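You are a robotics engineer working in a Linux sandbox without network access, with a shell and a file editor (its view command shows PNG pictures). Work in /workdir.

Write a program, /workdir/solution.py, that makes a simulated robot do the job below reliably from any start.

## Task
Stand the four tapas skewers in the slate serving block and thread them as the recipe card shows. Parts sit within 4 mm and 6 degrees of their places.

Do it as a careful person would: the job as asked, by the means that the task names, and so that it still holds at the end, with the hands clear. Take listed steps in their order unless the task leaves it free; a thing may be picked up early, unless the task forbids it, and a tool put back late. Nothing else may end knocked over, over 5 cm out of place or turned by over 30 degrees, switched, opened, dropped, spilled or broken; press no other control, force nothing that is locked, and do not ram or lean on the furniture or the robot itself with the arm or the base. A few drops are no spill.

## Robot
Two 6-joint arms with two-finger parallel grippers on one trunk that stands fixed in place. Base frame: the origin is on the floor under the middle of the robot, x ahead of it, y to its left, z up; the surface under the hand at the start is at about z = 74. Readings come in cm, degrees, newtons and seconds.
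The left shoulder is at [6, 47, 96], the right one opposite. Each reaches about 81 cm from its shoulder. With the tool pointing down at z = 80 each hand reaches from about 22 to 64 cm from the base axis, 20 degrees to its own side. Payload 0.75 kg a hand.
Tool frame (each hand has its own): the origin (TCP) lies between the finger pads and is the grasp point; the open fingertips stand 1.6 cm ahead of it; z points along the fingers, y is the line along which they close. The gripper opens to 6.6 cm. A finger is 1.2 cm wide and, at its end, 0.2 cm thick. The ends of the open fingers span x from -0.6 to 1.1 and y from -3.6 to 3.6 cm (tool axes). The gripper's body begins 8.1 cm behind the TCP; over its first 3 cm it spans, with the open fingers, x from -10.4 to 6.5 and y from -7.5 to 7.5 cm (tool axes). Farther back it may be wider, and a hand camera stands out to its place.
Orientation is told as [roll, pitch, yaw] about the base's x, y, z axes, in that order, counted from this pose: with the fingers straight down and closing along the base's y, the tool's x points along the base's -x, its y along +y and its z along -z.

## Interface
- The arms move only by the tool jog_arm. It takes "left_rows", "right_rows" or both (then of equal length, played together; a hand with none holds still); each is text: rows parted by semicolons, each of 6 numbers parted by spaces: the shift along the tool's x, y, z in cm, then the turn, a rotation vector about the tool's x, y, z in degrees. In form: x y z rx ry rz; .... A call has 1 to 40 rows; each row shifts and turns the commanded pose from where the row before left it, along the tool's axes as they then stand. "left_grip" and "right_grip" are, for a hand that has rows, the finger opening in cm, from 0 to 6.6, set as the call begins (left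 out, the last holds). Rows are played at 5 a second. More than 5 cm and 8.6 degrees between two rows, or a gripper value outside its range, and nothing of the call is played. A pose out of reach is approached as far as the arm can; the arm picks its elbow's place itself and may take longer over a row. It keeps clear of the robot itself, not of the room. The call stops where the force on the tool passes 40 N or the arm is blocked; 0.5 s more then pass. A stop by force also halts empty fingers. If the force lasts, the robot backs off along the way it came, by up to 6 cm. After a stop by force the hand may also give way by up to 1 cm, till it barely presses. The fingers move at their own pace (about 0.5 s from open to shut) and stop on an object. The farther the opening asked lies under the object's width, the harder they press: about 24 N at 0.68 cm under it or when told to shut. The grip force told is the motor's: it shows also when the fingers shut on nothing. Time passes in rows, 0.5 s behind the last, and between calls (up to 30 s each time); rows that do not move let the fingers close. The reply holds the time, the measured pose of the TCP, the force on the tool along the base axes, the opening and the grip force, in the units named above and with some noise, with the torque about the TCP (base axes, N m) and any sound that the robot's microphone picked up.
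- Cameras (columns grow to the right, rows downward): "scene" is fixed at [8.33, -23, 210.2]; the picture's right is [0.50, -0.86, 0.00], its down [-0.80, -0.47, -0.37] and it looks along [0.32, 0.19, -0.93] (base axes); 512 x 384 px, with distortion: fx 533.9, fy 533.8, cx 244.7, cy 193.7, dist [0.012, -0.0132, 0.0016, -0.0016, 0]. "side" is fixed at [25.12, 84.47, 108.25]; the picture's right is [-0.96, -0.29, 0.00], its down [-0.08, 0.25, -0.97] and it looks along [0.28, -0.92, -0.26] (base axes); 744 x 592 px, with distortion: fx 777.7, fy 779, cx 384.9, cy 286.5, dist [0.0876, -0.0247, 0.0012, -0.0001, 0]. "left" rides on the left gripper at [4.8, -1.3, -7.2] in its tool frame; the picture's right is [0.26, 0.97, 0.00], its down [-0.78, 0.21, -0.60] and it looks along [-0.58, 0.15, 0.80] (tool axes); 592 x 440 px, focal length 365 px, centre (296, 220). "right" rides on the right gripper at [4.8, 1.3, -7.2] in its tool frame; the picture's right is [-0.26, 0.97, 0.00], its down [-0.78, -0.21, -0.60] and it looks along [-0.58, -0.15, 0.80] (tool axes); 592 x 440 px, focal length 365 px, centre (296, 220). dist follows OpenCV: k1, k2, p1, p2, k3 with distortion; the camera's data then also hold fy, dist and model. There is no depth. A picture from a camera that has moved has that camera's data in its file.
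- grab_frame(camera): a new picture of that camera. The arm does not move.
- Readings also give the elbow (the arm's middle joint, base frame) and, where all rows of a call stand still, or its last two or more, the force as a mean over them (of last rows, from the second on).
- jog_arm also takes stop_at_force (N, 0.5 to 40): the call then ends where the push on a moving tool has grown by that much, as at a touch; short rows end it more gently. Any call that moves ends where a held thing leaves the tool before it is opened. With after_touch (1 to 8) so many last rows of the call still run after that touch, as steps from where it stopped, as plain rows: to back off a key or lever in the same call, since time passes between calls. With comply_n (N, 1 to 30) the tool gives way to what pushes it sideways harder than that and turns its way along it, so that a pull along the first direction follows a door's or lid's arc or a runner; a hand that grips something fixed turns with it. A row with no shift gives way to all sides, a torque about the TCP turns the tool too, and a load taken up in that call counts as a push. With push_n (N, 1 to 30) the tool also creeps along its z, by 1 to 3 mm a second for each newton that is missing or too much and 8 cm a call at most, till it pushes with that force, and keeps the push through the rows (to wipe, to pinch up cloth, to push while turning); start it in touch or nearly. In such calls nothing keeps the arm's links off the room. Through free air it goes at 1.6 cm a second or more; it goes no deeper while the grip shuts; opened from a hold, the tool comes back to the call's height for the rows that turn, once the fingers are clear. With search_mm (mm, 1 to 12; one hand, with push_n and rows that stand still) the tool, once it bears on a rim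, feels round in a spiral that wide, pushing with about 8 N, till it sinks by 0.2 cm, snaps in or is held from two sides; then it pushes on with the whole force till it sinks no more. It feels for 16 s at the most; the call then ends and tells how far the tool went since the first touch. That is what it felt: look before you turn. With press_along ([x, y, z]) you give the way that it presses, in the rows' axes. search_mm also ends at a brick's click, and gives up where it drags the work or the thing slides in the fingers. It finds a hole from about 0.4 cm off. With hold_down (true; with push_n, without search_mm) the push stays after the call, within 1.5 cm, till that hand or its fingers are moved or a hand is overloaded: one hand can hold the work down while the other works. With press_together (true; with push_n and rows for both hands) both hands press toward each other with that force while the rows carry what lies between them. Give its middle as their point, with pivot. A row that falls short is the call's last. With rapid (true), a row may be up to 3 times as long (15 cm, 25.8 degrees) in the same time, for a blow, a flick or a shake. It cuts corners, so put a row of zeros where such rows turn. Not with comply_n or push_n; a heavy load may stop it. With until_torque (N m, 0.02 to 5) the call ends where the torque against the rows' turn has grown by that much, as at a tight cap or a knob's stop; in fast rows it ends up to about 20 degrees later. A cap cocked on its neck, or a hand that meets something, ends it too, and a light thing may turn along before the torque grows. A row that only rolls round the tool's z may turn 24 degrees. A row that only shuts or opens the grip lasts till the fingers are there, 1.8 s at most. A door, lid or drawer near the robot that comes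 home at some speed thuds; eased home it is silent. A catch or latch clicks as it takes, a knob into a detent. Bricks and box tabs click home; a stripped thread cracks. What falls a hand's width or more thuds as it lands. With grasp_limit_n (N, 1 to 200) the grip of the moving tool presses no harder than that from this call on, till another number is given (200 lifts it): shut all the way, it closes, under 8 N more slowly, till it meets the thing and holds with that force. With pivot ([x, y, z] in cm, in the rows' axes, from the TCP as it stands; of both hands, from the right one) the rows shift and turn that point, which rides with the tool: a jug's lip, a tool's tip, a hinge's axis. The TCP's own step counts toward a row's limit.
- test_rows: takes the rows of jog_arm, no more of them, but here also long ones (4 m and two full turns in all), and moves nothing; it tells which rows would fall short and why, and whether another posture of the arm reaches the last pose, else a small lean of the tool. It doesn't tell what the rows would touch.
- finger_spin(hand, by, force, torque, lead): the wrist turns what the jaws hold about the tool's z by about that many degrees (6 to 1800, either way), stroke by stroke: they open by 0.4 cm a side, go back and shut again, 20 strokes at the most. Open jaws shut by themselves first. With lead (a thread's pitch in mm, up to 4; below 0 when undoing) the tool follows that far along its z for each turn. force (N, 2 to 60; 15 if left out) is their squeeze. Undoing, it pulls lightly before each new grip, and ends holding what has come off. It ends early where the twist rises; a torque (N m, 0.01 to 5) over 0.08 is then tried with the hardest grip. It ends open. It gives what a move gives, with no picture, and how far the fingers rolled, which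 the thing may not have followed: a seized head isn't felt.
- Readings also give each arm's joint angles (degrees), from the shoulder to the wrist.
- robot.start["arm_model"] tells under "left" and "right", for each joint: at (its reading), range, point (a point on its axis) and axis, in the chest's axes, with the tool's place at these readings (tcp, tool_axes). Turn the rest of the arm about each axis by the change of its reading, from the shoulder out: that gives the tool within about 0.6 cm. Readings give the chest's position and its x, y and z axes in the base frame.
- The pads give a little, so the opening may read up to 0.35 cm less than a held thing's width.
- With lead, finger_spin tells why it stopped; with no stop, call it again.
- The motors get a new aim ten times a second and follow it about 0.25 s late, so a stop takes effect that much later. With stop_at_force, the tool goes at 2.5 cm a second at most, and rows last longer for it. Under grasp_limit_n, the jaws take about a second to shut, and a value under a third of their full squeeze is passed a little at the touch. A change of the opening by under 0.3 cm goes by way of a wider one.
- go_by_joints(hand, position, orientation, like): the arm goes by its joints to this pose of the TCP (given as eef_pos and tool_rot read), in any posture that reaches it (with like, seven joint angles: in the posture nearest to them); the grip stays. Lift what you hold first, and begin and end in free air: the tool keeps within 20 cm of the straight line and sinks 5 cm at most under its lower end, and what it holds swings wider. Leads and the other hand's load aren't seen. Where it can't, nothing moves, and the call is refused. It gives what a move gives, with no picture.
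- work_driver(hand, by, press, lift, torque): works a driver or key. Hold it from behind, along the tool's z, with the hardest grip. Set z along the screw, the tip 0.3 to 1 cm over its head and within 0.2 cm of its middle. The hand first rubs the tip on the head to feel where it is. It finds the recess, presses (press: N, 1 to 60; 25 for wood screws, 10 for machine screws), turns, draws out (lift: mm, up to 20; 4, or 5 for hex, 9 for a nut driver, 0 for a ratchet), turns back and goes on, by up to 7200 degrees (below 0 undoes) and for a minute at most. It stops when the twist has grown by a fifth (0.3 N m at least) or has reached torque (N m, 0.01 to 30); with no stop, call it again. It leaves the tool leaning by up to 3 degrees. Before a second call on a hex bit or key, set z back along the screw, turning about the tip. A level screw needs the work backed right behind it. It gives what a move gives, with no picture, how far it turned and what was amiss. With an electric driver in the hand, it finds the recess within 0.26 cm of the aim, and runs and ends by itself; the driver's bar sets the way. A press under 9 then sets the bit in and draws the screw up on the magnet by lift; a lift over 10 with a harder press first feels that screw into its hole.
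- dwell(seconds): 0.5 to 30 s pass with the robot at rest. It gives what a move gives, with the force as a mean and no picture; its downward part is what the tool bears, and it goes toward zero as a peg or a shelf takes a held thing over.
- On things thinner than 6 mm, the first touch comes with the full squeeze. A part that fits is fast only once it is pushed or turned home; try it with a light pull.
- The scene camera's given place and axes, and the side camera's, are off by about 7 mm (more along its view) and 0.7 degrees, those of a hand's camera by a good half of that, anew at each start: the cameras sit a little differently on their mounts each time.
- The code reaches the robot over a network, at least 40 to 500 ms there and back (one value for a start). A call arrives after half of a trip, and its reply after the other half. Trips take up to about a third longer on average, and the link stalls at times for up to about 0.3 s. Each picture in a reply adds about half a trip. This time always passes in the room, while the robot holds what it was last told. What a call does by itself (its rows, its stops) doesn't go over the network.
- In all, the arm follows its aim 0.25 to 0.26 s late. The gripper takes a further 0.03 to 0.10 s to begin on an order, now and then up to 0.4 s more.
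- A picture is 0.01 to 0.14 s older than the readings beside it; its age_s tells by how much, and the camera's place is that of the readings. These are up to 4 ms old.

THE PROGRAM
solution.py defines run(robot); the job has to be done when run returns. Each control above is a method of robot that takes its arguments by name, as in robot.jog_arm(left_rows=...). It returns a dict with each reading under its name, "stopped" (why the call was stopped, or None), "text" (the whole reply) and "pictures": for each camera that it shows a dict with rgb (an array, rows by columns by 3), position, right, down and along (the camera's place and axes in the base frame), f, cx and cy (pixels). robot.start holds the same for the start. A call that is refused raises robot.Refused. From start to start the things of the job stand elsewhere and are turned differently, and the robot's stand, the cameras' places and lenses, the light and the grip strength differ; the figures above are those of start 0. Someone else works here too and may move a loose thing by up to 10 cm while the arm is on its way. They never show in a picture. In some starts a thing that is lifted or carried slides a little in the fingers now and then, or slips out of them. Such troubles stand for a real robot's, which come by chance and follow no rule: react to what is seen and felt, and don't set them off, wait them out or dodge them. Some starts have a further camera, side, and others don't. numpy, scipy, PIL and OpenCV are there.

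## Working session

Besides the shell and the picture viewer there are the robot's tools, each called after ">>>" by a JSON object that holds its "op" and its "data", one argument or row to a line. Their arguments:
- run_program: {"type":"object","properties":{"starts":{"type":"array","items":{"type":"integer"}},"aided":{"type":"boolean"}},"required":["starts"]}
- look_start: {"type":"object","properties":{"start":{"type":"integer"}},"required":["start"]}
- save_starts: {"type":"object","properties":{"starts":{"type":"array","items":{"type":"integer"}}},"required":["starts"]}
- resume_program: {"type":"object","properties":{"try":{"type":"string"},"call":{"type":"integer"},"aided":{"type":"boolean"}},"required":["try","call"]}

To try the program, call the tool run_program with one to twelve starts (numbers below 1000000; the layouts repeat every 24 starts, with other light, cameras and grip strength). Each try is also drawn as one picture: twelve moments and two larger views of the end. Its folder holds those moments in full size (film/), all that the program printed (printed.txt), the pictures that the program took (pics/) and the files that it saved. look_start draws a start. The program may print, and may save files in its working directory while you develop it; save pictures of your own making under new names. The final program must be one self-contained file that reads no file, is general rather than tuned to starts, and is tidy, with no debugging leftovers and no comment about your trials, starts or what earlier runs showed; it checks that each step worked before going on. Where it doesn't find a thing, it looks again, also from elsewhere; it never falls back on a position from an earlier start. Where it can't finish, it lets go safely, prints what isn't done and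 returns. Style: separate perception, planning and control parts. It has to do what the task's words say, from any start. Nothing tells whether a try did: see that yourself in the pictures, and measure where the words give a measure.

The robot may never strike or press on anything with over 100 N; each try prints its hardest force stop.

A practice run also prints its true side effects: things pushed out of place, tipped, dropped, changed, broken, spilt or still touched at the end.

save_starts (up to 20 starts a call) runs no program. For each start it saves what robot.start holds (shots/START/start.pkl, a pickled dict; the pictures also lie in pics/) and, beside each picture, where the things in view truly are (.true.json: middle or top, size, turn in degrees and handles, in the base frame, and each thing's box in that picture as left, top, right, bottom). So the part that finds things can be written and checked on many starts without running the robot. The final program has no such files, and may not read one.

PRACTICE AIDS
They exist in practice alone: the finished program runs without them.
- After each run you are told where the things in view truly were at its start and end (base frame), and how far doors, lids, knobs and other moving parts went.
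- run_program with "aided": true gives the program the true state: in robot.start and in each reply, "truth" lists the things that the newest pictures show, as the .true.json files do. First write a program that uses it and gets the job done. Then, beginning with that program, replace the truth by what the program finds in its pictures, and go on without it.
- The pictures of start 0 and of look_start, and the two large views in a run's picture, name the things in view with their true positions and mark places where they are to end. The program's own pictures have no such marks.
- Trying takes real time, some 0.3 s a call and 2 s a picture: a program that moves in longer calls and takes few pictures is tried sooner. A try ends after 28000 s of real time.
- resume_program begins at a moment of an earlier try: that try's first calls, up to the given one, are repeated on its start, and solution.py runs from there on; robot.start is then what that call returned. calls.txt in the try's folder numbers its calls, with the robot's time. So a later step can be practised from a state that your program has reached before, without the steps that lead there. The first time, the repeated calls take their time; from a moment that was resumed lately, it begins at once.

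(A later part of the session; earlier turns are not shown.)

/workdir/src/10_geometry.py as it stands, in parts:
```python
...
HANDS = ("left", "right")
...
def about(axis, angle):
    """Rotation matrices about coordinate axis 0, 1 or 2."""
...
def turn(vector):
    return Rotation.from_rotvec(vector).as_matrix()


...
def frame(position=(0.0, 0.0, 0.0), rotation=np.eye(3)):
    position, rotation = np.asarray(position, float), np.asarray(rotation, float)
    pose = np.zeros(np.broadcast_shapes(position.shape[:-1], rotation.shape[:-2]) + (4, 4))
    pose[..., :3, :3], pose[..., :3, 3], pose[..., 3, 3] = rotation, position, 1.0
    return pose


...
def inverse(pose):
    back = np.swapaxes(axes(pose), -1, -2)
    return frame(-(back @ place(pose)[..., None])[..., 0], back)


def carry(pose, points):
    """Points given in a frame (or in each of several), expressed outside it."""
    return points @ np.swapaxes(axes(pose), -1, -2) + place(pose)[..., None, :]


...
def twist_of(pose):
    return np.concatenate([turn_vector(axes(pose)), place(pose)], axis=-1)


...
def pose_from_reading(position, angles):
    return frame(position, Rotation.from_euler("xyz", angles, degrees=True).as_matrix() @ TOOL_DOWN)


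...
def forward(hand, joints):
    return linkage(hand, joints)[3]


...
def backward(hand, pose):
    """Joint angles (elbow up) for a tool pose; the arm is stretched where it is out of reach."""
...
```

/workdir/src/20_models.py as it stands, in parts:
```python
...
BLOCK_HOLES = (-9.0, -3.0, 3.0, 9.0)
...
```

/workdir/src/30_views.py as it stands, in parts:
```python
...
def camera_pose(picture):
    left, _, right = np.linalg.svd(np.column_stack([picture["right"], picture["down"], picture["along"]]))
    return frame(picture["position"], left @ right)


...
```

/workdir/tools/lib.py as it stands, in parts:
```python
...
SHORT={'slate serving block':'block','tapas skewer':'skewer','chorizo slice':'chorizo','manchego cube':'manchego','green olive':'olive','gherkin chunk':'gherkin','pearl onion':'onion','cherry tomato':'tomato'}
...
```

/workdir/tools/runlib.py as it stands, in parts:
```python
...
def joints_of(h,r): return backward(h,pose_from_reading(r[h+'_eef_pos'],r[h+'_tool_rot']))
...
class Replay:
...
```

View /workdir/view/a.png

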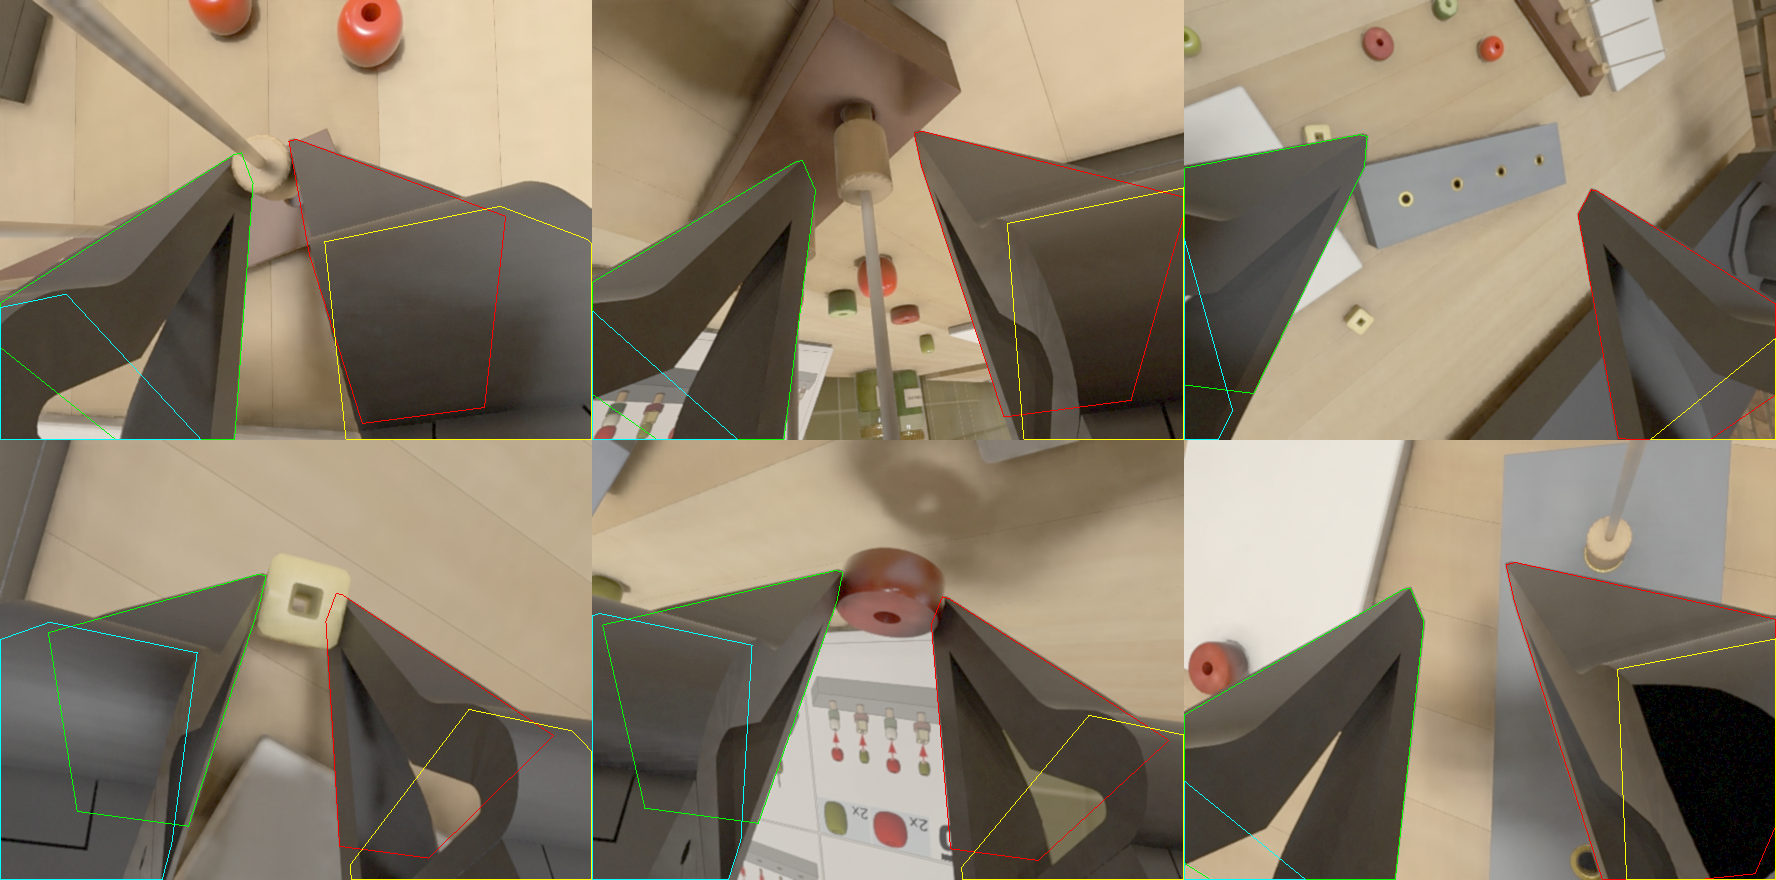

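```bash
cd /workdir; cut -c1-130 runs/013_start20/notes.txt | grep -v -E "follow|seated 0.[12]|track" | awk '{$1=$1};1' | sed -n '6,330p' | grep -v -E "^[0-9]+ seat \[" | cut -c1-105 | head -210
```

```text
72 update 32 views; missing {} stacks [0, 0, 0, 0] blk [47.48 0.42 74. ] []
72 === right skewer [ 40.66 -24.79 77.71] t0 h0 -> 0 cost 5.0 lean 40 drop 0.0 open 3.0
85 held 0.94 [ 0.14 -0.04 1.53] moved 0.16 1.0 axis [ 0.64 -0. -0.76] w 1.29
91 held 0.95 [ 0.17 -0.03 1.48] moved 0.07 0.1 axis [ 0.64 -0. -0.76] w 1.29
96 lower 2.45 [-0.04 0.08 -0.08] [5.4, 6.8, -3.0]
97 held 0.95 [ 0.17 -0.02 1.46] moved 0.02 0.1 axis [ 0.65 -0. -0.76] w 1.29
102 lower 2.30 [-0.03 0.11 -0. ] [4.6, 6.0, -3.2]
103 lower 1.35 [-0.05 -0.07 -0.11] [-0.4, -1.0, 2.4]
104 lower 0.10 [0.09 0.02 0.04] [-5.6, -6.0, 2.1]
105 held 0.95 [ 0.16 -0.03 1.45] moved 0.02 1.4 axis [ 0.67 -0. -0.75] w 1.29
109 seated 0.95 skewer [-0.03 -0.09 -0.06] t0.3 1 TRUE [56.3, 2.4, 81.5] y37 t0
109 === right skewer [ 49.01 -25.4 77.79] t0 h0 -> 1 cost 3.4 lean 25 drop 0.0 open 3.0
121 held 0.68 [ 0.19 -0.05 1.32] moved 0.17 4.2 axis [-0.46 -0.01 -0.89] w 1.28
127 held 0.73 [ 0.26 -0. 1.09] moved 0.25 0.5 axis [-0.46 -0.02 -0.89] w 1.28
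132 lower 2.45 [-0.01 -0. 0.23] [1.3, 1.1, -1.8]
133 held 0.77 [ 0.3 -0.01 0.98] moved 0.12 1.3 axis [-0.45 -0.04 -0.89] w 1.28
136 lower 2.30 [0.02 0.04 0. ] [-2.9, -3.9, 0.7]
137 lower 1.35 [-0.19 -0.05 -0.24] [0.2, 0.3, 1.6]
138 lower 0.10 [-0.08 0.07 0.16] [-5.8, -6.4, 3.6]
139 held 0.63 [0.36 0.04 1.16] moved 0.20 5.8 axis [-0.36 -0. -0.93] w 1.28
143 seated 0.94 skewer [ 0.06 -0.03 0.04] t0.2 1 TRUE [50.5, 1.1, 81.5] y177 t0
143 === right skewer [ 36.47 -24.42 77.79] t0 h0 -> 2 cost 3.3 lean 25 drop 0.0 open 3.0
155 held 0.69 [ 0.21 -0.04 1.23] moved 0.09 2.1 axis [-0.44 0.01 -0.9 ] w 1.26
161 held 0.72 [ 0.21 -0.02 1.34] moved 0.12 2.0 axis [-0.43 -0.02 -0.9 ] w 1.26
166 lower 2.45 [-0.11 -0.1 -0.12] [0.0, -0.2, -1.3]
167 held 0.77 [ 0.16 -0.03 1.42] moved 0.09 0.7 axis [-0.44 -0.02 -0.9 ] w 1.26
169 lower 2.30 [ 0.02 0.02 -0.05] [4.0, 4.6, -3.1]
170 lower 1.35 [0.01 0.1 0.15] [1.4, 1.2, 1.7]
171 lower 0.10 [-0. 0.07 0.1 ] [0.8, 1.9, 2.6]
172 held 0.67 [ 0.47 -0.04 1.38] moved 0.31 28.7 axis [ 0.05 0.03 -1. ] w 1.26
176 seated 0.95 skewer [ 0.09 0.04 -0.01] t0.2 1 TRUE [44.7, -0.3, 81.5] y-4 t0
176 === right skewer [ 44.86 -25.1 77.7 ] t0 h0 -> 3 cost 3.3 lean 20 drop 0.0 open 3.0
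188 held 0.73 [ 0.38 -0.02 1.06] moved 0.27 3.4 axis [-0.39 -0. -0.92] w 1.29
194 held 0.77 [ 0.39 -0.02 1.2 ] moved 0.14 1.0 axis [-0.37 -0.01 -0.93] w 1.29
199 lower 2.45 [-0.1 0.09 -0.06] [3.4, 4.2, -1.1]
200 held 0.79 [ 0.36 -0.03 1.25] moved 0.06 0.2 axis [-0.38 -0.01 -0.93] w 1.29
202 lower 2.30 [ 0.03 -0.04 0. ] [2.0, 3.1, -3.0]
203 lower 1.35 [-0.04 0.06 0.08] [0.2, 0.2, 1.5]
204 lower 0.10 [0.02 0.01 0.11] [0.6, -0.3, 2.5]
205 held 0.69 [ 0.35 -0.04 1.34] moved 0.09 2.4 axis [-0.34 -0. -0.94] w 1.28
209 seated 0.95 skewer [ 0.02 -0.01 0.03] t0.3 1 TRUE [38.8, -1.7, 81.5] y-99 t0
209 === left chorizo [65.08 10.57 74.66] t1 h0 -> 0 cost 3.3 lean 35 drop 0.0 open 4.6
222 held 0.93 [ 0.55 -0.03 1.33] moved 0.15 1.5 axis [-0.58 0. -0.82] w 2.86
228 held 0.93 [ 0.56 -0.03 1.32] moved 0.01 0.7 axis [-0.58 -0. -0.81] w 2.86
233 lower 8.80 [ 0.01 -0.1 0.18] [0.7, -0.2, -0.1]
234 held 0.92 [ 0.57 -0.03 1.3 ] moved 0.02 0.4 axis [-0.58 0. -0.81] w 2.86
239 lower 8.55 [ 0.02 0.06 -0. ] [7.4, -5.1, -0.3]
240 lower 7.00 [-0.03 -0.06 0.02] [2.4, -1.6, 2.1]
241 held 0.91 [ 0.57 -0.03 1.31] moved 0.01 0.3 axis [-0.58 0. -0.81] w 2.86
242 lower 0.15 [ 0.03 -0. 0.32] [1.3, 0.1, 0.5]
246 seated 0.79 chorizo [ 0.13 -0.2 0.09] t0.2 1 TRUE [56.5, 2.2, 80.0] y11 t4
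246 === right gherkin [ 63.26 -30.41 74.95] t3 h0 -> 1 cost 2.7 lean 25 drop 0.0 open 4.0
259 held 0.88 [0.56 0.05 1.17] moved 0.13 1.4 axis [-0.42 0.01 -0.91] w 2.32
265 held 0.88 [0.56 0.06 1.18] moved 0.02 0.9 axis [-0.42 -0.01 -0.91] w 2.32
270 lower 8.80 [ 0.18 -0.02 0.23] [1.3, 1.1, -0.8]
271 held 0.89 [0.56 0.06 1.19] moved 0.01 0.1 axis [-0.42 -0.01 -0.91] w 2.32
276 lower 8.55 [0.11 0.16 0.15] [8.3, 7.4, -0.5]
277 lower 7.00 [0.14 0.2 0.75] [3.0, 2.6, 6.8]
277 !!! Setback the gherkin did not go over the skewer's tip
289 seated 0.80 chorizo [ 0.1 -0.08 -0.03] t0.1 3 TRUE [56.5, 2.2, 80.0] y11 t4
289 seated 0.95 skewer [-0.02 0.07 -0.03] t0.1 3 TRUE [50.5, 1.1, 81.5] y177 t0
289 seated 0.95 skewer [-0.05 -0.01 -0.01] t0.1 3 TRUE [44.7, -0.3, 81.5] y-4 t0
289 seated 0.95 skewer [-0.02 0.02 -0.05] t0.3 3 TRUE [38.8, -1.7, 81.5] y-99 t0
289 update 3 views; missing {} stacks [2, 1, 1, 1] blk [47.46 0.41 74. ] []
289 === right gherkin [ 63.1 -30.42 75.19] t1 h0 -> 1 cost 2.1 lean 1 drop 0.0 open 2.3
296 held 0.84 [0.37 0.02 1.3 ] moved 0.22 32.2 axis [-0.84 -0.02 -0.55] w 2.32
302 held 0.82 [ 0.38 -0. 1.27] moved 0.04 1.0 axis [-0.83 -0.01 -0.56] w 2.32
307 lower 8.80 [-0.01 0.05 -0.04] [4.7, 1.8, -2.3]
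308 held 0.84 [ 0.41 -0.02 1.08] moved 0.19 2.4 axis [-0.81 0. -0.59] w 2.32
313 lower 8.55 [0.04 0.03 0.03] [0.6, -0.5, 0.5]
314 lower 7.00 [-0.18 -0.03 -0. ] [-1.2, -2.0, 0.6]
315 held 0.89 [0.47 0. 0.96] moved 0.13 1.4 axis [-0.82 -0.01 -0.57] w 2.32
316 lower 0.15 [-0.15 -0.02 0.16] [-3.8, -4.5, 2.0]
320 seated 0.78 gherkin [-0.1 0.2 0.14] t0.9 1 TRUE [50.4, 1.4, 80.3] y-143 t4
320 === left chorizo [46.25 21.06 75.85] t1 h0 -> 2 cost 1.5 lean 15 drop 0.0 open 4.6
333 held 0.94 [ 0.5 -0.04 1.21] moved 0.22 1.4 axis [-0.25 0. -0.97] w 2.92
339 held 0.90 [ 0.52 -0.04 1.2 ] moved 0.02 0.3 axis [-0.26 0. -0.97] w 2.92
343 lower 8.80 [-0. 0.02 -0.01] [6.3, -6.4, -0.1]
344 held 0.91 [ 0.52 -0.04 1.19] moved 0.01 0.1 axis [-0.26 0.01 -0.97] w 2.92
349 lower 8.55 [-0.06 0.07 -0.28] [1.2, -1.2, 1.1]
350 lower 7.00 [ 0.07 -0.07 -0.02] [1.2, -2.2, 1.5]
351 held 0.91 [ 0.53 -0.04 1.18] moved 0.01 0.2 axis [-0.26 0. -0.97] w 2.92
352 lower 0.15 [ 0.12 -0.14 0.31] [0.3, -0.1, 1.5]
356 seated 0.78 chorizo [ 0.15 -0.13 0.18] t0.5 1 TRUE [44.8, -0.6, 80.0] y-163 t5
356 === right gherkin [ 40.54 -10.2 74.9 ] t0 h0 -> 3 cost 0.9 lean 5 drop 0.0 open 4.0
369 held 0.88 [0.21 0.04 0.8 ] moved 0.19 1.9 axis [-0.05 -0.01 -1. ] w 2.32
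375 held 0.89 [0.35 0.09 0.64] moved 0.21 2.7 axis [-0.1 -0.02 -0.99] w 2.32
380 lower 8.80 [0.06 0.03 0.08] [-0.6, 0.0, -1.3]
381 held 0.89 [0.37 0.08 0.62] moved 0.03 0.8 axis [-0.1 -0.01 -0.99] w 2.32
386 lower 8.55 [-0.26 0.02 -0.12] [-0.5, -1.5, 0.1]
387 lower 7.00 [ 0.13 -0.04 0.06] [0.4, 0.9, 1.6]
388 held 0.90 [0.36 0.08 0.64] moved 0.02 0.1 axis [-0.11 -0.01 -0.99] w 2.32
389 lower 0.15 [0.01 0.27 0.35] [-1.4, 0.0, 7.5]
393 seated 0.74 gherkin [0.19 0.09 0.2 ] t1.2 1 TRUE [38.9, -1.6, 80.3] y110 t1
393 === left manchego [40.75 12. 75.04] t2 h16 -> 0 cost 3.9 lean 35 drop 0.0 open 3.6
406 held 0.89 [0.5 0.02 1. ] moved 0.12 0.6 axis [ 0.56 -0.01 -0.83] w 2.01
412 held 0.88 [0.39 0.01 1.15] moved 0.19 0.8 axis [ 0.56 -0.01 -0.83] w 2.01
413 lower 7.54 [-0.02 -0.03 -0.02] [-1.7, 2.4, 0.8]
414 held 0.89 [0.37 0.01 1.19] moved 0.04 0.3 axis [ 0.56 -0.01 -0.83] w 2.01
419 lower 7.29 [-0.02 -0.09 0.25] [0.9, -0.1, -1.4]
420 lower 5.74 [-0.07 0.01 0.07] [1.6, -0.2, 0.4]
421 held 0.88 [0.37 0.01 1.19] moved 0.00 0.1 axis [ 0.56 -0.01 -0.83] w 2.01
422 lower 0.15 [0.03 0.18 0.09] [0.5, 0.7, 4.0]
426 seated 0.81 manchego [ 0.47 -0.34 0.24] t0.6 yaw -0.2 1 TRUE [56.8, 2.1, 81.7] y-77 t5
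426 === right onion [ 39.51 -35.53 74.95] t0 h0 -> 1 cost 2.7 lean 30 drop 0.0 open 3.8
439 held 0.92 [ 0.35 -0. 1.1 ] moved 0.05 1.0 axis [ 0.5 -0. -0.87] w 2.08
445 held 0.94 [0.37 0.01 1.07] moved 0.04 0.4 axis [ 0.5 0. -0.87] w 2.08
450 lower 7.02 [-0.01 -0.03 -0.02] [1.0, 0.6, -3.3]
451 held 0.94 [0.36 0. 1.08] moved 0.01 0.2 axis [ 0.5 0.01 -0.87] w 2.08
456 lower 6.77 [ 0.17 -0.01 0.32] [-3.5, -3.2, 0.1]
457 lower 5.22 [0.12 0.01 0.22] [-3.4, -2.3, 2.0]
458 held 0.67 [ 0.38 -0.01 0.73] moved 0.34 33.5 axis [-0.06 0.02 -1. ] w 2.07
458 !!! Setback the onion did not go over the skewer's tip
469 seated 0.85 manchego [ 0.01 0. -0.14] t2.5 yaw -0.0 2 TRUE [56.8, 2.1, 81.7] y-77 t5
469 seated 0.81 gherkin [ 0.11 -0.04 -0.06] t1.6 3 TRUE [50.5, 1.2, 80.3] y-143 t4
469 seated 0.82 chorizo [ 0.11 -0.1 -0.09] t0.1 3 TRUE [44.9, -0.6, 80.0] y-163 t5
469 update 3 views; missing {} stacks [3, 2, 2, 2] blk [47.46 0.43 74. ] []
469 === right onion [ 39.55 -35.57 75.01] t1 h0 -> 3 cost 0.1 lean 0 drop 0.0 open 2.1
476 held 0.85 [ 0.26 -0.02 0.81] moved 0.14 19.8 axis [-0.39 0.06 -0.92] w 2.07
482 held 0.83 [ 0.23 -0.03 0.83] moved 0.04 1.7 axis [-0.42 0.07 -0.91] w 2.09
483 lower 7.02 [ 0.03 0.03 -0.01] [3.6, 5.2, 0.1]
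484 held 0.80 [ 0.21 -0.04 0.86] moved 0.04 0.1 axis [-0.42 0.07 -0.91] w 2.09
489 lower 6.77 [ 0.02 0.01 -0. ] [-0.7, -2.2, -0.7]
490 lower 5.22 [ 0.05 -0.02 0.1 ] [0.4, -0.5, 1.0]
491 held 0.82 [ 0.21 -0.04 0.86] moved 0.00 0.3 axis [-0.42 0.07 -0.91] w 2.09
492 lower 0.15 [ 0.08 -0.01 0.1 ] [0.2, 0.6, 2.0]
496 seated 0.94 onion [-0. -0.11 0.19] t0.1 1 TRUE [38.8, -1.7, 82.1] y-143 t0
496 === right onion [ 55.5 -19.38 74.98] t2 h0 -> 1 cost 2.8 lean 30 drop 0.0 open 3.8
508 held 0.83 [ 0.21 -0.04 1.28] moved 0.25 0.8 axis [-0.53 -0.01 -0.85] w 2.10
514 held 0.85 [ 0.18 -0.04 1.32] moved 0.06 0.4 axis [-0.53 -0. -0.85] w 2.10
518 lower 7.02 [ 0.03 0. -0.02] [-0.4, -0.7, -0.1]
519 held 0.84 [ 0.22 -0.03 1.21] moved 0.12 2.8 axis [-0.48 0. -0.88] w 2.10
524 lower 6.77 [-0.03 0.11 -0.01] [-3.7, -3.6, -0.2]
525 lower 5.22 [ 0.05 -0.14 -0.14] [-1.4, -1.3, 1.2]
526 held 0.86 [ 0.22 -0.04 1.26] moved 0.06 2.7 axis [-0.52 -0.01 -0.85] w 2.10
527 lower 0.15 [-0.02 0.05 -0. ] [-0.1, -0.1, 0.6]
531 seated 0.94 onion [-0.12 -0.11 0.14] t0.2 1 TRUE [50.4, 1.0, 82.1] y-61 t0
531 === left manchego [55.52 31.31 75.03] t1 h37 -> 2 cost 1.5 lean 20 drop 0.0 open 3.6
544 held 0.91 [ 0.15 -0. 1.06] moved 0.07 0.7 axis [-0.34 0. -0.94] w 2.01
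550 held 0.90 [ 0.15 -0.01 1.06] moved 0.01 0.3 axis [-0.33 0. -0.94] w 2.01
555 lower 7.54 [ 0.01 -0.04 0.11] [1.0, -0.9, 2.1]
556 held 0.90 [ 0.15 -0.01 1.06] moved 0.00 0.1 axis [-0.33 0. -0.94] w 2.01
561 lower 7.29 [ 0.08 -0.18 0.19] [-5.4, 5.8, -0.5]
562 lower 5.74 [ 0.06 -0.13 0.44] [0.4, -0.4, 1.9]
562 !!! Setback the manchego did not go over the skewer's tip
573 seated 0.88 manchego [ 0.05 0. -0.06] t4.7 yaw -0.1 2 TRUE [56.8, 2.1, 81.7] y-77 t6
573 seated 0.93 onion [ 0.05 0.01 -0.06] t0.4 2 TRUE [50.4, 1.0, 82.1] y-61 t0
573 seated 0.85 chorizo [-0. 0.03 -0.04] t0.2 2 TRUE [44.9, -0.6, 80.0] y-163 t5
573 seated 0.89 onion [ 0.06 0.05 -0.12] t0.7 2 TRUE [38.8, -1.7, 82.1] y-143 t0
573 update 3 views; missing {} stacks [3, 3, 2, 3] blk [47.45 0.43 74. ] []
573 === left manchego [55.5 31.34 75.13] t1 h38 -> 2 cost 0.3 lean 0 drop 0.0 open 2.0
580 held 0.91 [ 0.2 -0.01 1.85] moved 0.79 1.3 axis [-0.35 0. -0.94] w 2.01
586 held 0.92 [ 0.18 -0.01 1.9 ] moved 0.05 0.4 axis [-0.35 0. -0.94] w 2.01
588 lower 7.54 [0.02 0.02 0.04] [4.1, -4.0, -1.0]
589 held 0.92 [ 0.19 -0.01 1.89] moved 0.01 0.2 axis [-0.35 0. -0.94] w 2.01
594 lower 7.29 [-0.01 0.1 0.12] [-0.5, 1.8, -2.7]
595 lower 5.74 [ 0.03 -0.04 0.09] [0.6, -0.4, 1.0]
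596 held 0.89 [ 0.18 -0.01 1.91] moved 0.02 0.5 axis [-0.35 0. -0.94] w 2.01
597 lower 0.15 [ 0.12 -0.04 0.16] [-1.4, 1.3, 3.0]
601 seated 0.90 manchego [-0.09 0.08 0.01] t0.1 yaw 0.8 1 TRUE [44.6, -0.2, 81.7] y15 t0
601 === right olive [65.39 -9.32 75.19] t0 h0 -> 0 cost 4.8 lean 40 drop 0.0 open 3.6
614 held 0.89 [ 0.37 -0.03 1.28] moved 0.30 1.0 axis [-0.68 -0. -0.73] w 1.92
620 held 0.85 [ 0.36 -0.02 1.31] moved 0.03 0.1 axis [-0.68 -0. -0.73] w 1.92
620 !!! Setback the block is not where it was
633 seated 0.88 manchego [-0.03 -0. 0.03] t5.5 yaw -0.7 4 TRUE [56.8, 2.1, 81.7] y-77 t6
633 seated 0.95 onion [-0.03 0.07 -0.04] t0.2 3 TRUE [50.4, 1.0, 82.1] y-61 t0
633 seated 0.88 manchego [-0.01 0.08 0.08] t0.8 yaw 2.2 2 TRUE [44.6, -0.2, 81.7] y15 t0
633 update 4 views; missing {} stacks [3, 3, 3, 3] blk [47.45 0.41 74. ] []
633 === right olive [65.19 -9.4 75.37] t3 h0 -> 0 cost 2.6 lean 1 drop 0.0 open 1.9
640 held 0.86 [ 0.31 -0.04 1.36] moved 0.07 2.0 axis [-0.69 -0.04 -0.72] w 1.91
640 !!! Setback a skewer is not where it was
652 seated 0.91 manchego [ 0.02 0.04 -0.01] t6.3 yaw 0.5 4 TRUE [56.8, 2.1, 81.7] y-77 t6
652 seated 0.96 onion [-0.01 0. -0.02] t1.0 3 TRUE [50.4, 1.0, 82.1] y-61 t0
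652 seated 0.90 manchego [-0.01 -0.04 -0.06] t0.7 yaw 1.7 3 TRUE [44.6, -0.2, 81.7] y15 t0
652 update 4 views; missing {} stacks [3, 3, 3, 3] blk [47.45 0.38 74. ] []
652 === right olive [65.19 -9.4 75.37] t3 h0 -> 0 cost 2.6 lean 1 drop 0.0 open 1.9
659 held 0.84 [ 0.33 -0.03 1.33] moved 0.04 4.2 axis [-0.74 -0.03 -0.67] w 1.91
659 !!! Setback the block is not where it was
670 seated 0.88 onion [ 0.08 -0.02 0.02] t0.5 3 TRUE [50.4, 1.0, 82.1] y-61 t0
670 seated 0.88 manchego [0.11 0.01 0.06] t0.9 yaw 2.4 3 TRUE [44.6, -0.2, 81.7] y15 t0
670 seated 0.89 onion [ 0.07 0.05 -0.05] t0.6 2 TRUE [38.8, -1.7, 82.1] y-143 t0
670 update 3 views; missing {} stacks [3, 3, 3, 3] blk [47.41 0.4 74. ] []
670 === right olive [65.19 -9.4 75.37] t3 h0 -> 0 cost 2.8 lean 1 drop 0.0 open 1.9
672 !!! Setback the right arm was stopped: stopped in row 9 (right hand): the held thing left the tool; t
683 seated 0.90 manchego [ 0. -0.03 -0.04] t6.7 yaw 1.0 3 TRUE [56.8, 2.1, 81.7] y-77 t6
683 seated 0.02 olive [ 0.26 -0.05 -0.34] t0.5 3 TRUE [63.8, 19.1, 76.4] y-101 t0
683 seated 0.95 onion [-0.07 -0.01 -0.01] t0.8 3 TRUE [50.4, 1.0, 82.1] y-61 t0
683 seated 0.90 manchego [-0.08 -0.01 -0.04] t0.4 yaw 1.4 2 TRUE [44.6, -0.2, 81.7] y15 t0
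683 seated 0.02 olive [ 0.11 0.27 -0.03] t0.2 2 TRUE [63.8, 19.1, 76.4] y-101 t0
683 update 3 views; missing {'olive': 1} stacks [3, 3, 3, 3] blk [47.45 0.39 74. ] []
735 seated 0.91 manchego [ 0. -0.01 0.03] t6.0 yaw 0.7 3 TRUE [56.8, 2.1, 81.7] y-77 t6
735 seated 0.01 olive [ 0.23 0.02 -0. ] t0.7 3 TRUE [63.8, 19.1, 76.4] y-101 t0
735 seated 0.91 onion [ 0.01 -0.02 0.01] t0.1 3 TRUE [50.4, 1.0, 82.1] y-61 t0
735 seated 0.88 manchego [ 0.02 -0.01 0.03] t0.2 yaw 1.6 3 TRUE [44.6, -0.2, 81.7] y15 t0
735 seated 0.01 olive [ 0.09 0.01 -0.34] t0.3 3 TRUE [63.8, 19.1, 76.4] y-101 t0
735 seated 0.96 onion [-0.09 -0.01 -0. ] t0.6 4 TRUE [38.8, -1.7, 82.1] y-143 t0
735 update 25 views; missing {'olive': 1} stacks [3, 3, 3, 3] blk [47.47 0.44 74. ] []
785 seated 0.91 manchego [-0.02 -0. 0.03] t6.4 yaw 0.5 4 TRUE [56.8, 2.1, 81.7] y-77 t6
785 seated 0.01 olive [ 0.02 -0.22 0.01] t0.7 4 TRUE [63.8, 19.1, 76.4] y-101 t0
785 seated 0.93 onion [-0. -0. 0.04] t0.8 4 TRUE [50.4, 1.0, 82.1] y-61 t0
785 seated 0.92 manchego [-0. 0.01 0.03] t0.6 yaw 2.4 4 TRUE [44.6, -0.2, 81.7] y15 t0
785 seated 0.01 olive [-0.13 0.07 -0.22] t0.5 4 TRUE [63.8, 19.1, 76.4] y-101 t0
785 seated 0.89 onion [-0.01 0.02 -0. ] t0.8 3 TRUE [38.8, -1.7, 82.1] y-143 t0
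785 update 24 views; missing {'olive': 1} stacks [3, 3, 3, 3] blk [47.48 0.43 74. ] []
785 === left olive [63.7 19.15 76.39] t1 h0 -> 0 cost 2.5 lean 30 drop 0.0 open 3.6
797 held 0.88 [0.39 0.03 1.19] moved 0.23 1.3 axis [-0.52 0.01 -0.85] w 1.92
803 held 0.87 [0.37 0.03 1.24] moved 0.05 0.8 axis [-0.53 0.01 -0.85] w 1.92
803 !!! Setback the block is not where it was
814 seated 0.89 manchego [ 0.01 -0.01 0.02] t6.5 yaw 0.1 2 TRUE [56.8, 2.1, 81.7] y-77 t6
814 seated 0.02 olive [ 0.15 -0. 0.27] t0.6 2 TRUE [24.5, 41.9, 102.9] y-64 t31
```

```bash
cd /workdir; cat > /tmp/a.py <<'E'
from runlib import *
for run in ('013_start20','013_start3'):
    R=Replay(run); last={}
    b=[x for x in R.C[0][2]['truth'] if x['name'].startswith('slate')][0]; B=frame(b['centre'],about(2,np.radians(b['yaw'])))
    print(run, R.C[0][2]['truth'][1])
    for p in R.P:
        for x in p['truth'] or []:
            if x['name']=='tapas skewer' and abs(x['centre'][2]-81.5)<.25:
                l=carry(inverse(B),np.array([x['centre']]))[0]; h=int(np.argmin(np.abs(l[0]-np.array(BLOCK_HOLES))))
                if abs(l[1])>2: continue
                o=l-[BLOCK_HOLES[h],0,5.8]
                if h not in last or abs(last[h][1]-x['tilt'])>1.5 or np.linalg.norm(last[h][0]-o)>.15: print(p['call'],h,o,x['tilt'],x['yaw']); last[h]=(o,x['tilt'])
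    print([(SHORT[x['name']][:4],x['tilt']) for x in R.P[-1]['truth']])
E
./py /tmp/a.py | cut -c1-250
```

```text
013_start20 {'name': 'tapas skewer', 'centre': [36.5, -24.5, 80.9], 'size': [1.4, 1.4, 12.2], 'yaw': -94.0, 'tilt': 0, 'foot_top_z': [74.8, 87.0]}
105 3 [0.14 0.04 0.2 ] 1 38.0
109 3 [ 0.02 -0.03 -0.  ] 0 37.0
139 2 [ 0.03  0.22 -0.  ] 2 177.0
143 2 [ 0.08  0.01 -0.  ] 0 177.0
176 1 [ 0.11 -0.05 -0.  ] 0 -4.0
205 0 [-0.19 -0.24  0.2 ] 2 -99.0
209 0 [ 0.05 -0.09 -0.  ] 0 -99.0
246 3 [ 0.17 -0.27 -0.  ] 4 31.0
320 2 [-0.05  0.34 -0.  ] 4 178.0
356 1 [ 0.24 -0.39 -0.  ] 5 -2.0
388 0 [ 0.25 -0.13 -0.  ] 2 -99.0
393 0 [ 0.05 -0.09 -0.  ] 1 -97.0
426 3 [ 0.37 -0.32 -0.  ] 5 28.0
464 2 [ 0.15  0.3  -0.  ] 4 178.0
496 2 [ 0.06 -0.09 -0.  ] 0 178.0
601 1 [ 0.02 -0.03 -0.  ] 0 -1.0
[('bloc', 0), ('skew', 0), ('chor', 0), ('manc', 6), ('oliv', 84), ('skew', 6), ('gher', 0), ('onio', 0), ('toma', 0), ('skew', 0), ('chor', 6), ('manc', 0), ('oliv', 0), ('skew', 0), ('gher', 0), ('onio', 0)]
013_start3 {'name': 'tapas skewer', 'centre': [44.9, -14.0, 80.9], 'size': [1.4, 1.4, 12.2], 'yaw': -93.0, 'tilt': 0, 'foot_top_z': [74.8, 87.0]}
116 0 [-0.1  -0.02 -0.  ] 0 -119.0
363 1 [-0.2  -0.01 -0.  ] 2 -4.0
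367 1 [-0. -0. -0.] 0 -4.0
431 2 [-0.2 -0.   0.2] 1 -86.0
435 2 [-0.   0.1 -0. ] 0 -86.0
466 3 [ 0.    0.01 -0.  ] 0 -63.0
850 3 [-0.29 -0.2  -0.  ] 4 -60.0
[('bloc', 0), ('skew', 0), ('chor', 0), ('manc', 0), ('oliv', 0), ('skew', 4), ('gher', 0), ('onio', 0), ('toma', 0), ('skew', 0), ('chor', 0), ('manc', 0), ('oliv', 0), ('skew', 0), ('gher', 5), ('onio', 5)]
```

```bash
cd /workdir; cat >> tools/runlib.py <<'E'
def commands(C):
    """per jog call: dict(call,hand,cmds (rows x6), q0, q1, t0,t1, force)"""
    cmd={h:None for h in HANDS}; out=[]; last=C[0][2]
    for k,(n,kw,r) in enumerate(C):
        if k==0 or isinstance(r,str) or 'left_eef_pos' not in r: continue
        if n=='go_by_joints': cmd[kw['hand']]=pose_from_reading(kw['position'],kw['orientation'])
        if n=='jog_arm':
            h='left' if 'left_rows' in kw else 'right'
            if cmd[h] is not None:
                before=backward(h,cmd[h]); P=[]
                for row in kw[h+'_rows'].split(';'):
                    v=np.array(row.split(),float); cmd[h]=cmd[h]@frame(v[:3],turn(np.radians(v[3:]))); P.append(cmd[h])
                out.append(dict(call=k,hand=h,c0=before,cmds=backward(h,np.array(P)),q0=joints_of(h,last),q1=joints_of(h,r),t0=last['clock'],t1=r['clock'],force=r[h+'_force'],stopped=r['stopped'],w=r[h+'_grip_width']))
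                if r['stopped']: cmd[h]=None
        last=r
    return out
E
cat > /tmp/a.py <<'E'
from runlib import *
R=Replay('013_start20'); np.set_printoptions(precision=2,suppress=True,linewidth=200,floatmode='fixed',sign=' ')
for d in commands(R.C):
    if 264<=d['call']<=277 or 445<=d['call']<=457 or 550<=d['call']<=562:
        print(d['call'],len(d['cmds']),'dc',np.degrees(d['cmds'][-1]-d['c0']),'dq',np.degrees(d['q1']-d['q0']),'lag',np.degrees(d['q1']-d['cmds'][-1]))
E
./py /tmp/a.py | cut -c1-250
```

```text
264 8 dc [  7.87   4.55  -6.43 -10.05  -2.74  15.09] dq [ 7.80  4.36 -6.09 -9.52 -2.75 14.80] lag [-0.15  1.07 -0.34 -0.10  0.67  0.09]
266 5 dc [ 0.25 -2.10  3.04 -0.79 -2.22 -0.69] dq [ 0.03 -0.61  2.99 -0.76 -2.13 -0.87] lag [-0.37  2.56 -0.39 -0.06  0.77 -0.09]
267 3 dc [ 0.22  1.60  0.06 -0.04 -0.09  0.29] dq [ 0.19  0.19 -0.18 -0.17 -0.11  0.23] lag [-0.39  1.16 -0.63 -0.19  0.75 -0.15]
268 3 dc [ 0.03 -1.49  0.24  0.57  0.04  0.24] dq [ 0.03 -0.03  0.52  0.69 -0.26  0.18] lag [-0.39  2.62 -0.36 -0.06  0.45 -0.21]
269 3 dc [-0.00 -0.06 -0.99 -0.43  0.20  0.06] dq [ 0.02  0.03 -1.13 -0.16  0.23  0.23] lag [-0.37  2.70 -0.50  0.21  0.49 -0.04]
270 4 dc [-0.09 -0.08  0.71 -0.40  0.04 -0.12] dq [ 0.01  0.05  0.16 -0.95  0.31  0.15] lag [-0.27  2.84 -1.05 -0.34  0.76  0.23]
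272 4 dc [-0.20 -0.08  0.74  0.36 -0.29 -0.50] dq [-0.06 -0.26  0.74  0.54  0.05 -0.62] lag [-0.13  2.66 -1.05 -0.16  1.10  0.12]
273 3 dc [ 0.05  1.68  0.00  0.10 -0.67  0.27] dq [ 0.00  0.43 -0.12  0.16 -0.58 -0.04] lag [-0.17  1.40 -1.17 -0.10  1.20 -0.20]
274 3 dc [ 0.03 -1.50 -0.00  0.12 -0.09  0.16] dq [-0.02  0.01 -0.81 -0.03  0.45  0.44] lag [-0.23  2.91 -1.98 -0.25  1.74  0.08]
275 3 dc [ 0.12 -0.26 -0.00  0.02  0.00 -0.31] dq [ 0.01 -0.17  0.17 -0.04 -0.14  0.02] lag [-0.34  3.00 -1.81 -0.31  1.60  0.41]
276 4 dc [ 0.08 -0.08  0.00 -0.01 -0.00 -0.30] dq [ 0.07 -0.10  0.97 -0.02 -0.89 -0.57] lag [-0.34  2.98 -0.84 -0.31  0.71  0.13]
277 6 dc [-0.20  1.93  2.60  0.06 -2.23 -0.40] dq [-0.01 -0.32  2.53  0.30 -2.58 -0.46] lag [-0.15  0.73 -0.91 -0.08  0.35  0.07]
446 4 dc [ 0.43 -1.74  1.65  0.01 -1.72 -0.17] dq [ 0.41 -0.06  0.53  0.02 -0.95  0.17] lag [-0.08  2.40 -0.72 -0.26  0.72  0.49]
447 3 dc [ 0.02 -0.04  0.75  0.13 -0.57 -0.54] dq [ 0.01  0.07  0.92  0.20 -0.60 -0.94] lag [-0.09  2.50 -0.55 -0.18  0.69  0.09]
448 3 dc [ 0.01 -0.10 -1.12  0.00  0.33  0.34] dq [ 0.01 -0.07 -0.60 -0.02  0.16  0.15] lag [-0.10  2.54 -0.04 -0.21  0.51 -0.10]
449 3 dc [ 0.01 -0.04  0.96 -0.06 -0.44  0.25] dq [-0.00 -0.01  0.66 -0.10 -0.55  0.34] lag [-0.11  2.57 -0.33 -0.25  0.41 -0.01]
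450 3 dc [ 0.01 -0.03 -0.91  0.01  0.78 -0.19] dq [ 0.03 -0.19  0.11 -0.07  0.18 -0.16] lag [-0.08  2.41  0.68 -0.33 -0.20  0.02]
452 3 dc [ 0.03  1.81  1.21  0.00 -0.95 -0.08] dq [ 0.01  0.05  0.29 -0.01 -0.53 -0.10] lag [-0.10  0.64 -0.24 -0.34  0.23  0.00]
453 3 dc [ 0.02  0.07 -1.01  0.01  0.60  0.02] dq [ 0.08  0.47 -1.08 -0.13  0.85  0.43] lag [-0.05  1.05 -0.31 -0.48  0.47  0.41]
454 3 dc [-0.17 -1.76  0.92  0.15 -0.43 -0.49] dq [ 0.01 -0.05  0.05  0.03  0.05 -0.60] lag [ 0.14  2.76 -1.18 -0.60  0.95  0.30]
455 3 dc [-0.13 -0.35  0.50  0.12 -0.72  0.37] dq [-0.02 -0.48  1.24  0.26 -1.06  0.10] lag [ 0.24  2.63 -0.44 -0.45  0.62  0.02]
456 3 dc [-0.05  1.72 -1.09 -0.22  0.48  0.10] dq [-0.17 -0.04 -0.46 -0.04  0.24  0.04] lag [ 0.12  0.88  0.18 -0.27  0.38 -0.04]
457 7 dc [ 0.26  0.86  2.46  0.57 -2.33 -1.29] dq [ 0.01  0.81  1.60  0.61 -2.04 -1.04] lag [-0.13  0.83 -0.67 -0.24  0.67  0.21]
551 5 dc [-0.09  2.82 -4.26  0.20  1.57 -0.53] dq [-0.00  2.86 -4.31  0.21  1.73 -0.39] lag [ 0.20  0.91  0.36 -0.21 -0.19  0.35]
552 3 dc [-0.09 -0.60  0.51 -0.06 -0.50 -0.14] dq [-0.15  0.11 -0.56  0.20  0.44 -0.78] lag [ 0.15  1.62 -0.70  0.05  0.75 -0.29]
553 3 dc [ 0.17 -1.26  0.66 -0.58 -0.59  0.73] dq [ 0.00 -0.08  0.77 -0.03 -1.00  0.72] lag [-0.02  2.81 -0.60  0.60  0.34 -0.30]
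554 3 dc [ 0.11 -0.06 -1.09 -0.17  0.93 -0.10] dq [ 0.03 -0.18 -0.21 -0.31  0.45  0.08] lag [-0.10  2.69  0.28  0.46 -0.15 -0.12]
555 3 dc [ 0.03  1.73  0.69  0.59 -0.27 -0.16] dq [ 0.04  0.03  0.06  0.04 -0.11  0.13] lag [-0.09  0.98 -0.35 -0.08  0.01  0.17]
557 3 dc [-0.03  0.25  0.41  0.06 -0.43 -0.13] dq [ 0.00  0.27  0.41  0.09 -0.30 -0.29] lag [-0.06  1.00 -0.35 -0.05  0.14  0.00]
558 3 dc [-0.04 -0.37 -0.94 -0.20  0.49  0.47] dq [ 0.01  0.02 -0.13 -0.02  0.15  0.37] lag [-0.01  1.38  0.45  0.13 -0.20 -0.10]
559 3 dc [-0.07 -0.69 -0.12 -0.07 -0.11 -0.30] dq [-0.02 -0.05 -0.61 -0.01  0.46  0.05] lag [ 0.04  2.03 -0.04  0.19  0.37  0.25]
560 3 dc [ 0.00  0.38  0.81 -0.00 -0.46 -0.25] dq [ 0.00 -0.02  0.76  0.06 -0.93 -0.43] lag [ 0.04  1.63 -0.09  0.25 -0.10  0.07]
561 3 dc [-0.01  0.69 -0.69 -0.33 -0.03  0.35] dq [-0.02  0.09 -0.62 -0.20  0.30 -0.03] lag [ 0.03  1.03 -0.02  0.38  0.23 -0.31]
562 6 dc [ 0.06  0.59  2.22 -0.06 -1.91  0.67] dq [ 0.02  0.48  1.57 -0.15 -1.90  0.76] lag [-0.01  0.93 -0.67  0.28  0.25 -0.22]
```

```bash
cd /workdir; cat > /tmp/a.py <<'E'
from runlib import *
R=Replay('013_start20'); np.set_printoptions(precision=3,suppress=True,linewidth=200,floatmode='fixed',sign=' ')
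print(R.C[271][2].keys()); print(R.C[271][2]['pictures']); print(R.C[270][2]['text'][:900])
for h in HANDS:
    A=[];B=[];D=[]
    for p in R.P:
        if p['cam']!=h: continue
        r=p['r']; cam=camera_pose(p['meta']); j=np.radians(np.array(r[h+'_joint angles'])[[0,1,3,4,5,6]])
        A.append(twist_of(inverse(pose_from_reading(r[h+'_eef_pos'],r[h+'_tool_rot']))@cam))
        D.append(np.degrees(np.array([j,joints_of(h,r)])))
    A=np.array(A); print(h,'pose vs cam std deg',np.degrees(A[:,:3].std(0)),'cm',A[:,3:].std(0)); print(np.array(D)[[5,50,80]])
E
./py /tmp/a.py | cut -c1-900
```

```text
dict_keys(['stopped', 'text', 'taken', 'truth', 'pictures'])
{'right': {'position': array([47.290, -5.530, 95.130]), 'right': array([-0.841,  0.526,  0.128]), 'down': array([ 0.346,  0.340,  0.874]), 'along': array([ 0.417,  0.779, -0.468]), 'f': 364.6, 'cx': 296.0, 'cy': 220.0, 'age_s': 0.042}}
clock: 559.0
left_eef_pos: [24.64, 41.41, 103.73]
left_tool_rot: [-3.0, 1.1, 1.9]
left_force: [1.1, -0.7, 0.8]
left_mean force: [0.43, 0.09, 0.01]
left_wrist_torque: [-0.02, -0.04, 0.03]
left_grip_width: 3.88
left_grip_force: 0.1
left_joint angles: [13.5, -31.2, 0.0, 123.2, 3.2, 88.3, 15.3]
left_elbow: [-4.13, 49.45, 124.45]
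right_eef_pos: [50.79, 1.15, 90.76]
right_tool_rot: [1.1, -26.1, 70.8]
right_force: [1.3, 1.1, -0.8]
right_mean force: [1.52, 1.4, -1.37]
right_wrist_torque: [0.08, -0.02, -0.04]
right_grip_width: 2.32
right_grip_force: 10.2
right_joint angles: [43.2, 54.9, 0.0, 34.5, 13.7, 68.2, -30.5]
right_elbow: [26.46, -28.2, 108.48]
right joints allow a turn about the tool's z of: [200.0, -140.0]
chest position: [0.0, 0.01, 96.01]
chest axes: [[1.0, 0.0, 0.0], [0.0, 1.0, 0.0], [0.0, 0.0, 1.0]]
left pose vs cam std deg [ 0.070  0.055  0.039] cm [ 0.108  0.088  0.048]
[[[  61.900   43.200   50.900    9.900   63.600   93.000]
  [ -61.883   43.301  -39.168   -9.751   63.674  -93.153]]

 [[  34.000   56.900   38.100   27.700   61.300  131.000]
  [ -33.983   56.976  -52.050  -27.608   61.376 -131.074]]

 [[  42.400   32.200   65.200  -40.000   48.000 -105.600]
  [ -42.397   32.264  -24.866   39.951   48.077  105.603]]]
right pose vs cam std deg [ 0.064  0.059  0.035] cm [ 0.064  0.067  0.041]
[[[ 26.200  46.900  42.900  32.900  49.400 151.700]
  [ 26.216  47.019 -47.362  32.867  49.535 151.812]]

 [[ 19.500  16.600 112.000  25.200  39.900 -65.200]
  [ 19.525  16.574  22.026  25.292  39.808 -65.220]]

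 [[ 46.400  39.000  85.400   0.600  50.200   9.600]
  [ 46.434  38.936  -4.533   0.595  50.136   9.610]]]
```

```bash
cd /workdir; cat > /tmp/a.py <<'E'
from runlib import *
np.set_printoptions(precision=2,suppress=True,linewidth=200,floatmode='fixed',sign=' ')
R=Replay('013_start20'); n=0
D=commands(R.C)
for d in D:
    if np.abs(d['cmds']-d['c0']).max()<1e-6 and n<14:
        n+=1; tw=twist_of(inverse(forward(d['hand'],d['q0']))@forward(d['hand'],d['q1']))
        print(d['call'],len(d['cmds']),'%.1f'%(d['t1']-d['t0']),'w',d['w'],'dq',np.degrees(d['q1']-d['q0']),'rot',np.degrees(tw[:3]),'pos',tw[3:])
# camera at picture vs last reading
for h in HANDS:
    P=[p for p in R.P if p['cam']==h]; A=np.array([twist_of(inverse(pose_from_reading(p['r'][h+'_eef_pos'],p['r'][h+'_tool_rot']))@camera_pose(p['meta'])) for p in P]); A-=np.median(A,0)
    print(h,np.percentile(np.linalg.norm(A[:,3:],axis=1),[25,50,75,90,99]),np.degrees(np.percentile(np.linalg.norm(A[:,:3],axis=1),[25,50,75,90,99])))
    print([(p['call'],round(float(np.linalg.norm(a[3:])),2)) for p,a in zip(P,A) if 200<p['call']<300])
E
./py /tmp/a.py | cut -c1-600
```

```text
83 7 2.7 w 1.29 dq [-0.13 -0.06 -0.03  0.12  0.03 -0.06] rot [-0.16 -0.10  0.08] pos [ 0.05 -0.05 -0.01]
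106 4 2.1 w 2.3 dq [ 0.00 -0.01 -0.12 -0.11 -0.06  0.13] rot [ 0.03  0.20  0.06] pos [ 0.14 -0.03 -0.04]
119 7 2.6 w 1.28 dq [ 0.11  0.06 -0.08  0.03 -0.08 -0.00] rot [ 0.06  0.00 -0.09] pos [-0.07 -0.05  0.06]
140 4 2.4 w 2.25 dq [-0.05  0.23 -0.12  0.05 -0.26 -0.06] rot [-0.10 -0.10 -0.00] pos [ 0.00 -0.00  0.18]
153 7 2.8 w 1.26 dq [ 0.03  0.06  0.01 -0.07 -0.08  0.02] rot [-0.04  0.00 -0.09] pos [ 0.03  0.01  0.03]
173 4 2.5 w 2.28 dq [-0.02  0.04  0.08  0.01 -0.02 -0.03] rot [-0.00  0.10  0.00] pos [ 0.09 -0.02  0.06]
186 7 2.8 w 1.29 dq [ 0.15  0.09 -0.00  0.19 -0.20  0.04] rot [ 0.04 -0.10  0.09] pos [-0.08  0.06  0.09]
206 4 2.4 w 2.3 dq [ 0.00  0.07  0.23 -0.22 -0.47  0.43] rot [ 0.22 -0.11  0.27] pos [ 0.08 -0.06  0.12]
220 7 3.2 w 2.86 dq [-0.00  0.17 -0.36  0.31  0.15 -0.20] rot [-0.14  0.01  0.08] pos [-0.05  0.06  0.03]
243 4 1.8 w 3.88 dq [-0.00  0.31 -0.07  0.15  0.43 -0.32] rot [ 0.32  0.58 -0.28] pos [ 0.35 -0.09  0.23]
257 7 3.0 w 2.32 dq [-0.01  0.05 -0.10  0.23  0.05 -0.02] rot [-0.11 -0.01  0.18] pos [-0.03  0.03  0.01]
278 3 1.4 w 2.32 dq [ 0.03 -0.12  0.31 -0.09 -0.14  0.12] rot [ 0.05  0.10  0.09] pos [ 0.06  0.03  0.04]
317 4 1.8 w 3.31 dq [-0.02  0.25 -0.48 -0.06  0.08  0.07] rot [ 0.03 -0.09 -0.12] pos [-0.04 -0.11  0.04]
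331 7 3.0 w 2.92 dq [-0.04  0.12 -0.28  0.26  0.00 -0.18] rot [-0.17  0.00  0.10] pos [-0.10  0.10  0.01]
left [ 0.12  0.14  0.17  0.20  0.22] [ 0.07  0.09  0.11  0.14  0.17]
[(212, 0.15), (214, 0.12), (216, 0.14), (218, 0.14), (222, 0.15), (224, 0.1), (226, 0.13), (228, 0.13), (234, 0.11), (241, 0.14), (246, 0.13), (285, 0.18), (287, 0.13), (289, 0.13)]
right [ 0.07  0.10  0.13  0.14  0.17] [ 0.06  0.09  0.11  0.13  0.17]
[(205, 0.05), (209, 0.06), (249, 0.08), (251, 0.08), (253, 0.06), (255, 0.07), (259, 0.09), (261, 0.06), (263, 0.04), (265, 0.06), (271, 0.03), (292, 0.06), (294, 0.02), (296, 0.04), (298, 0.07)]
```

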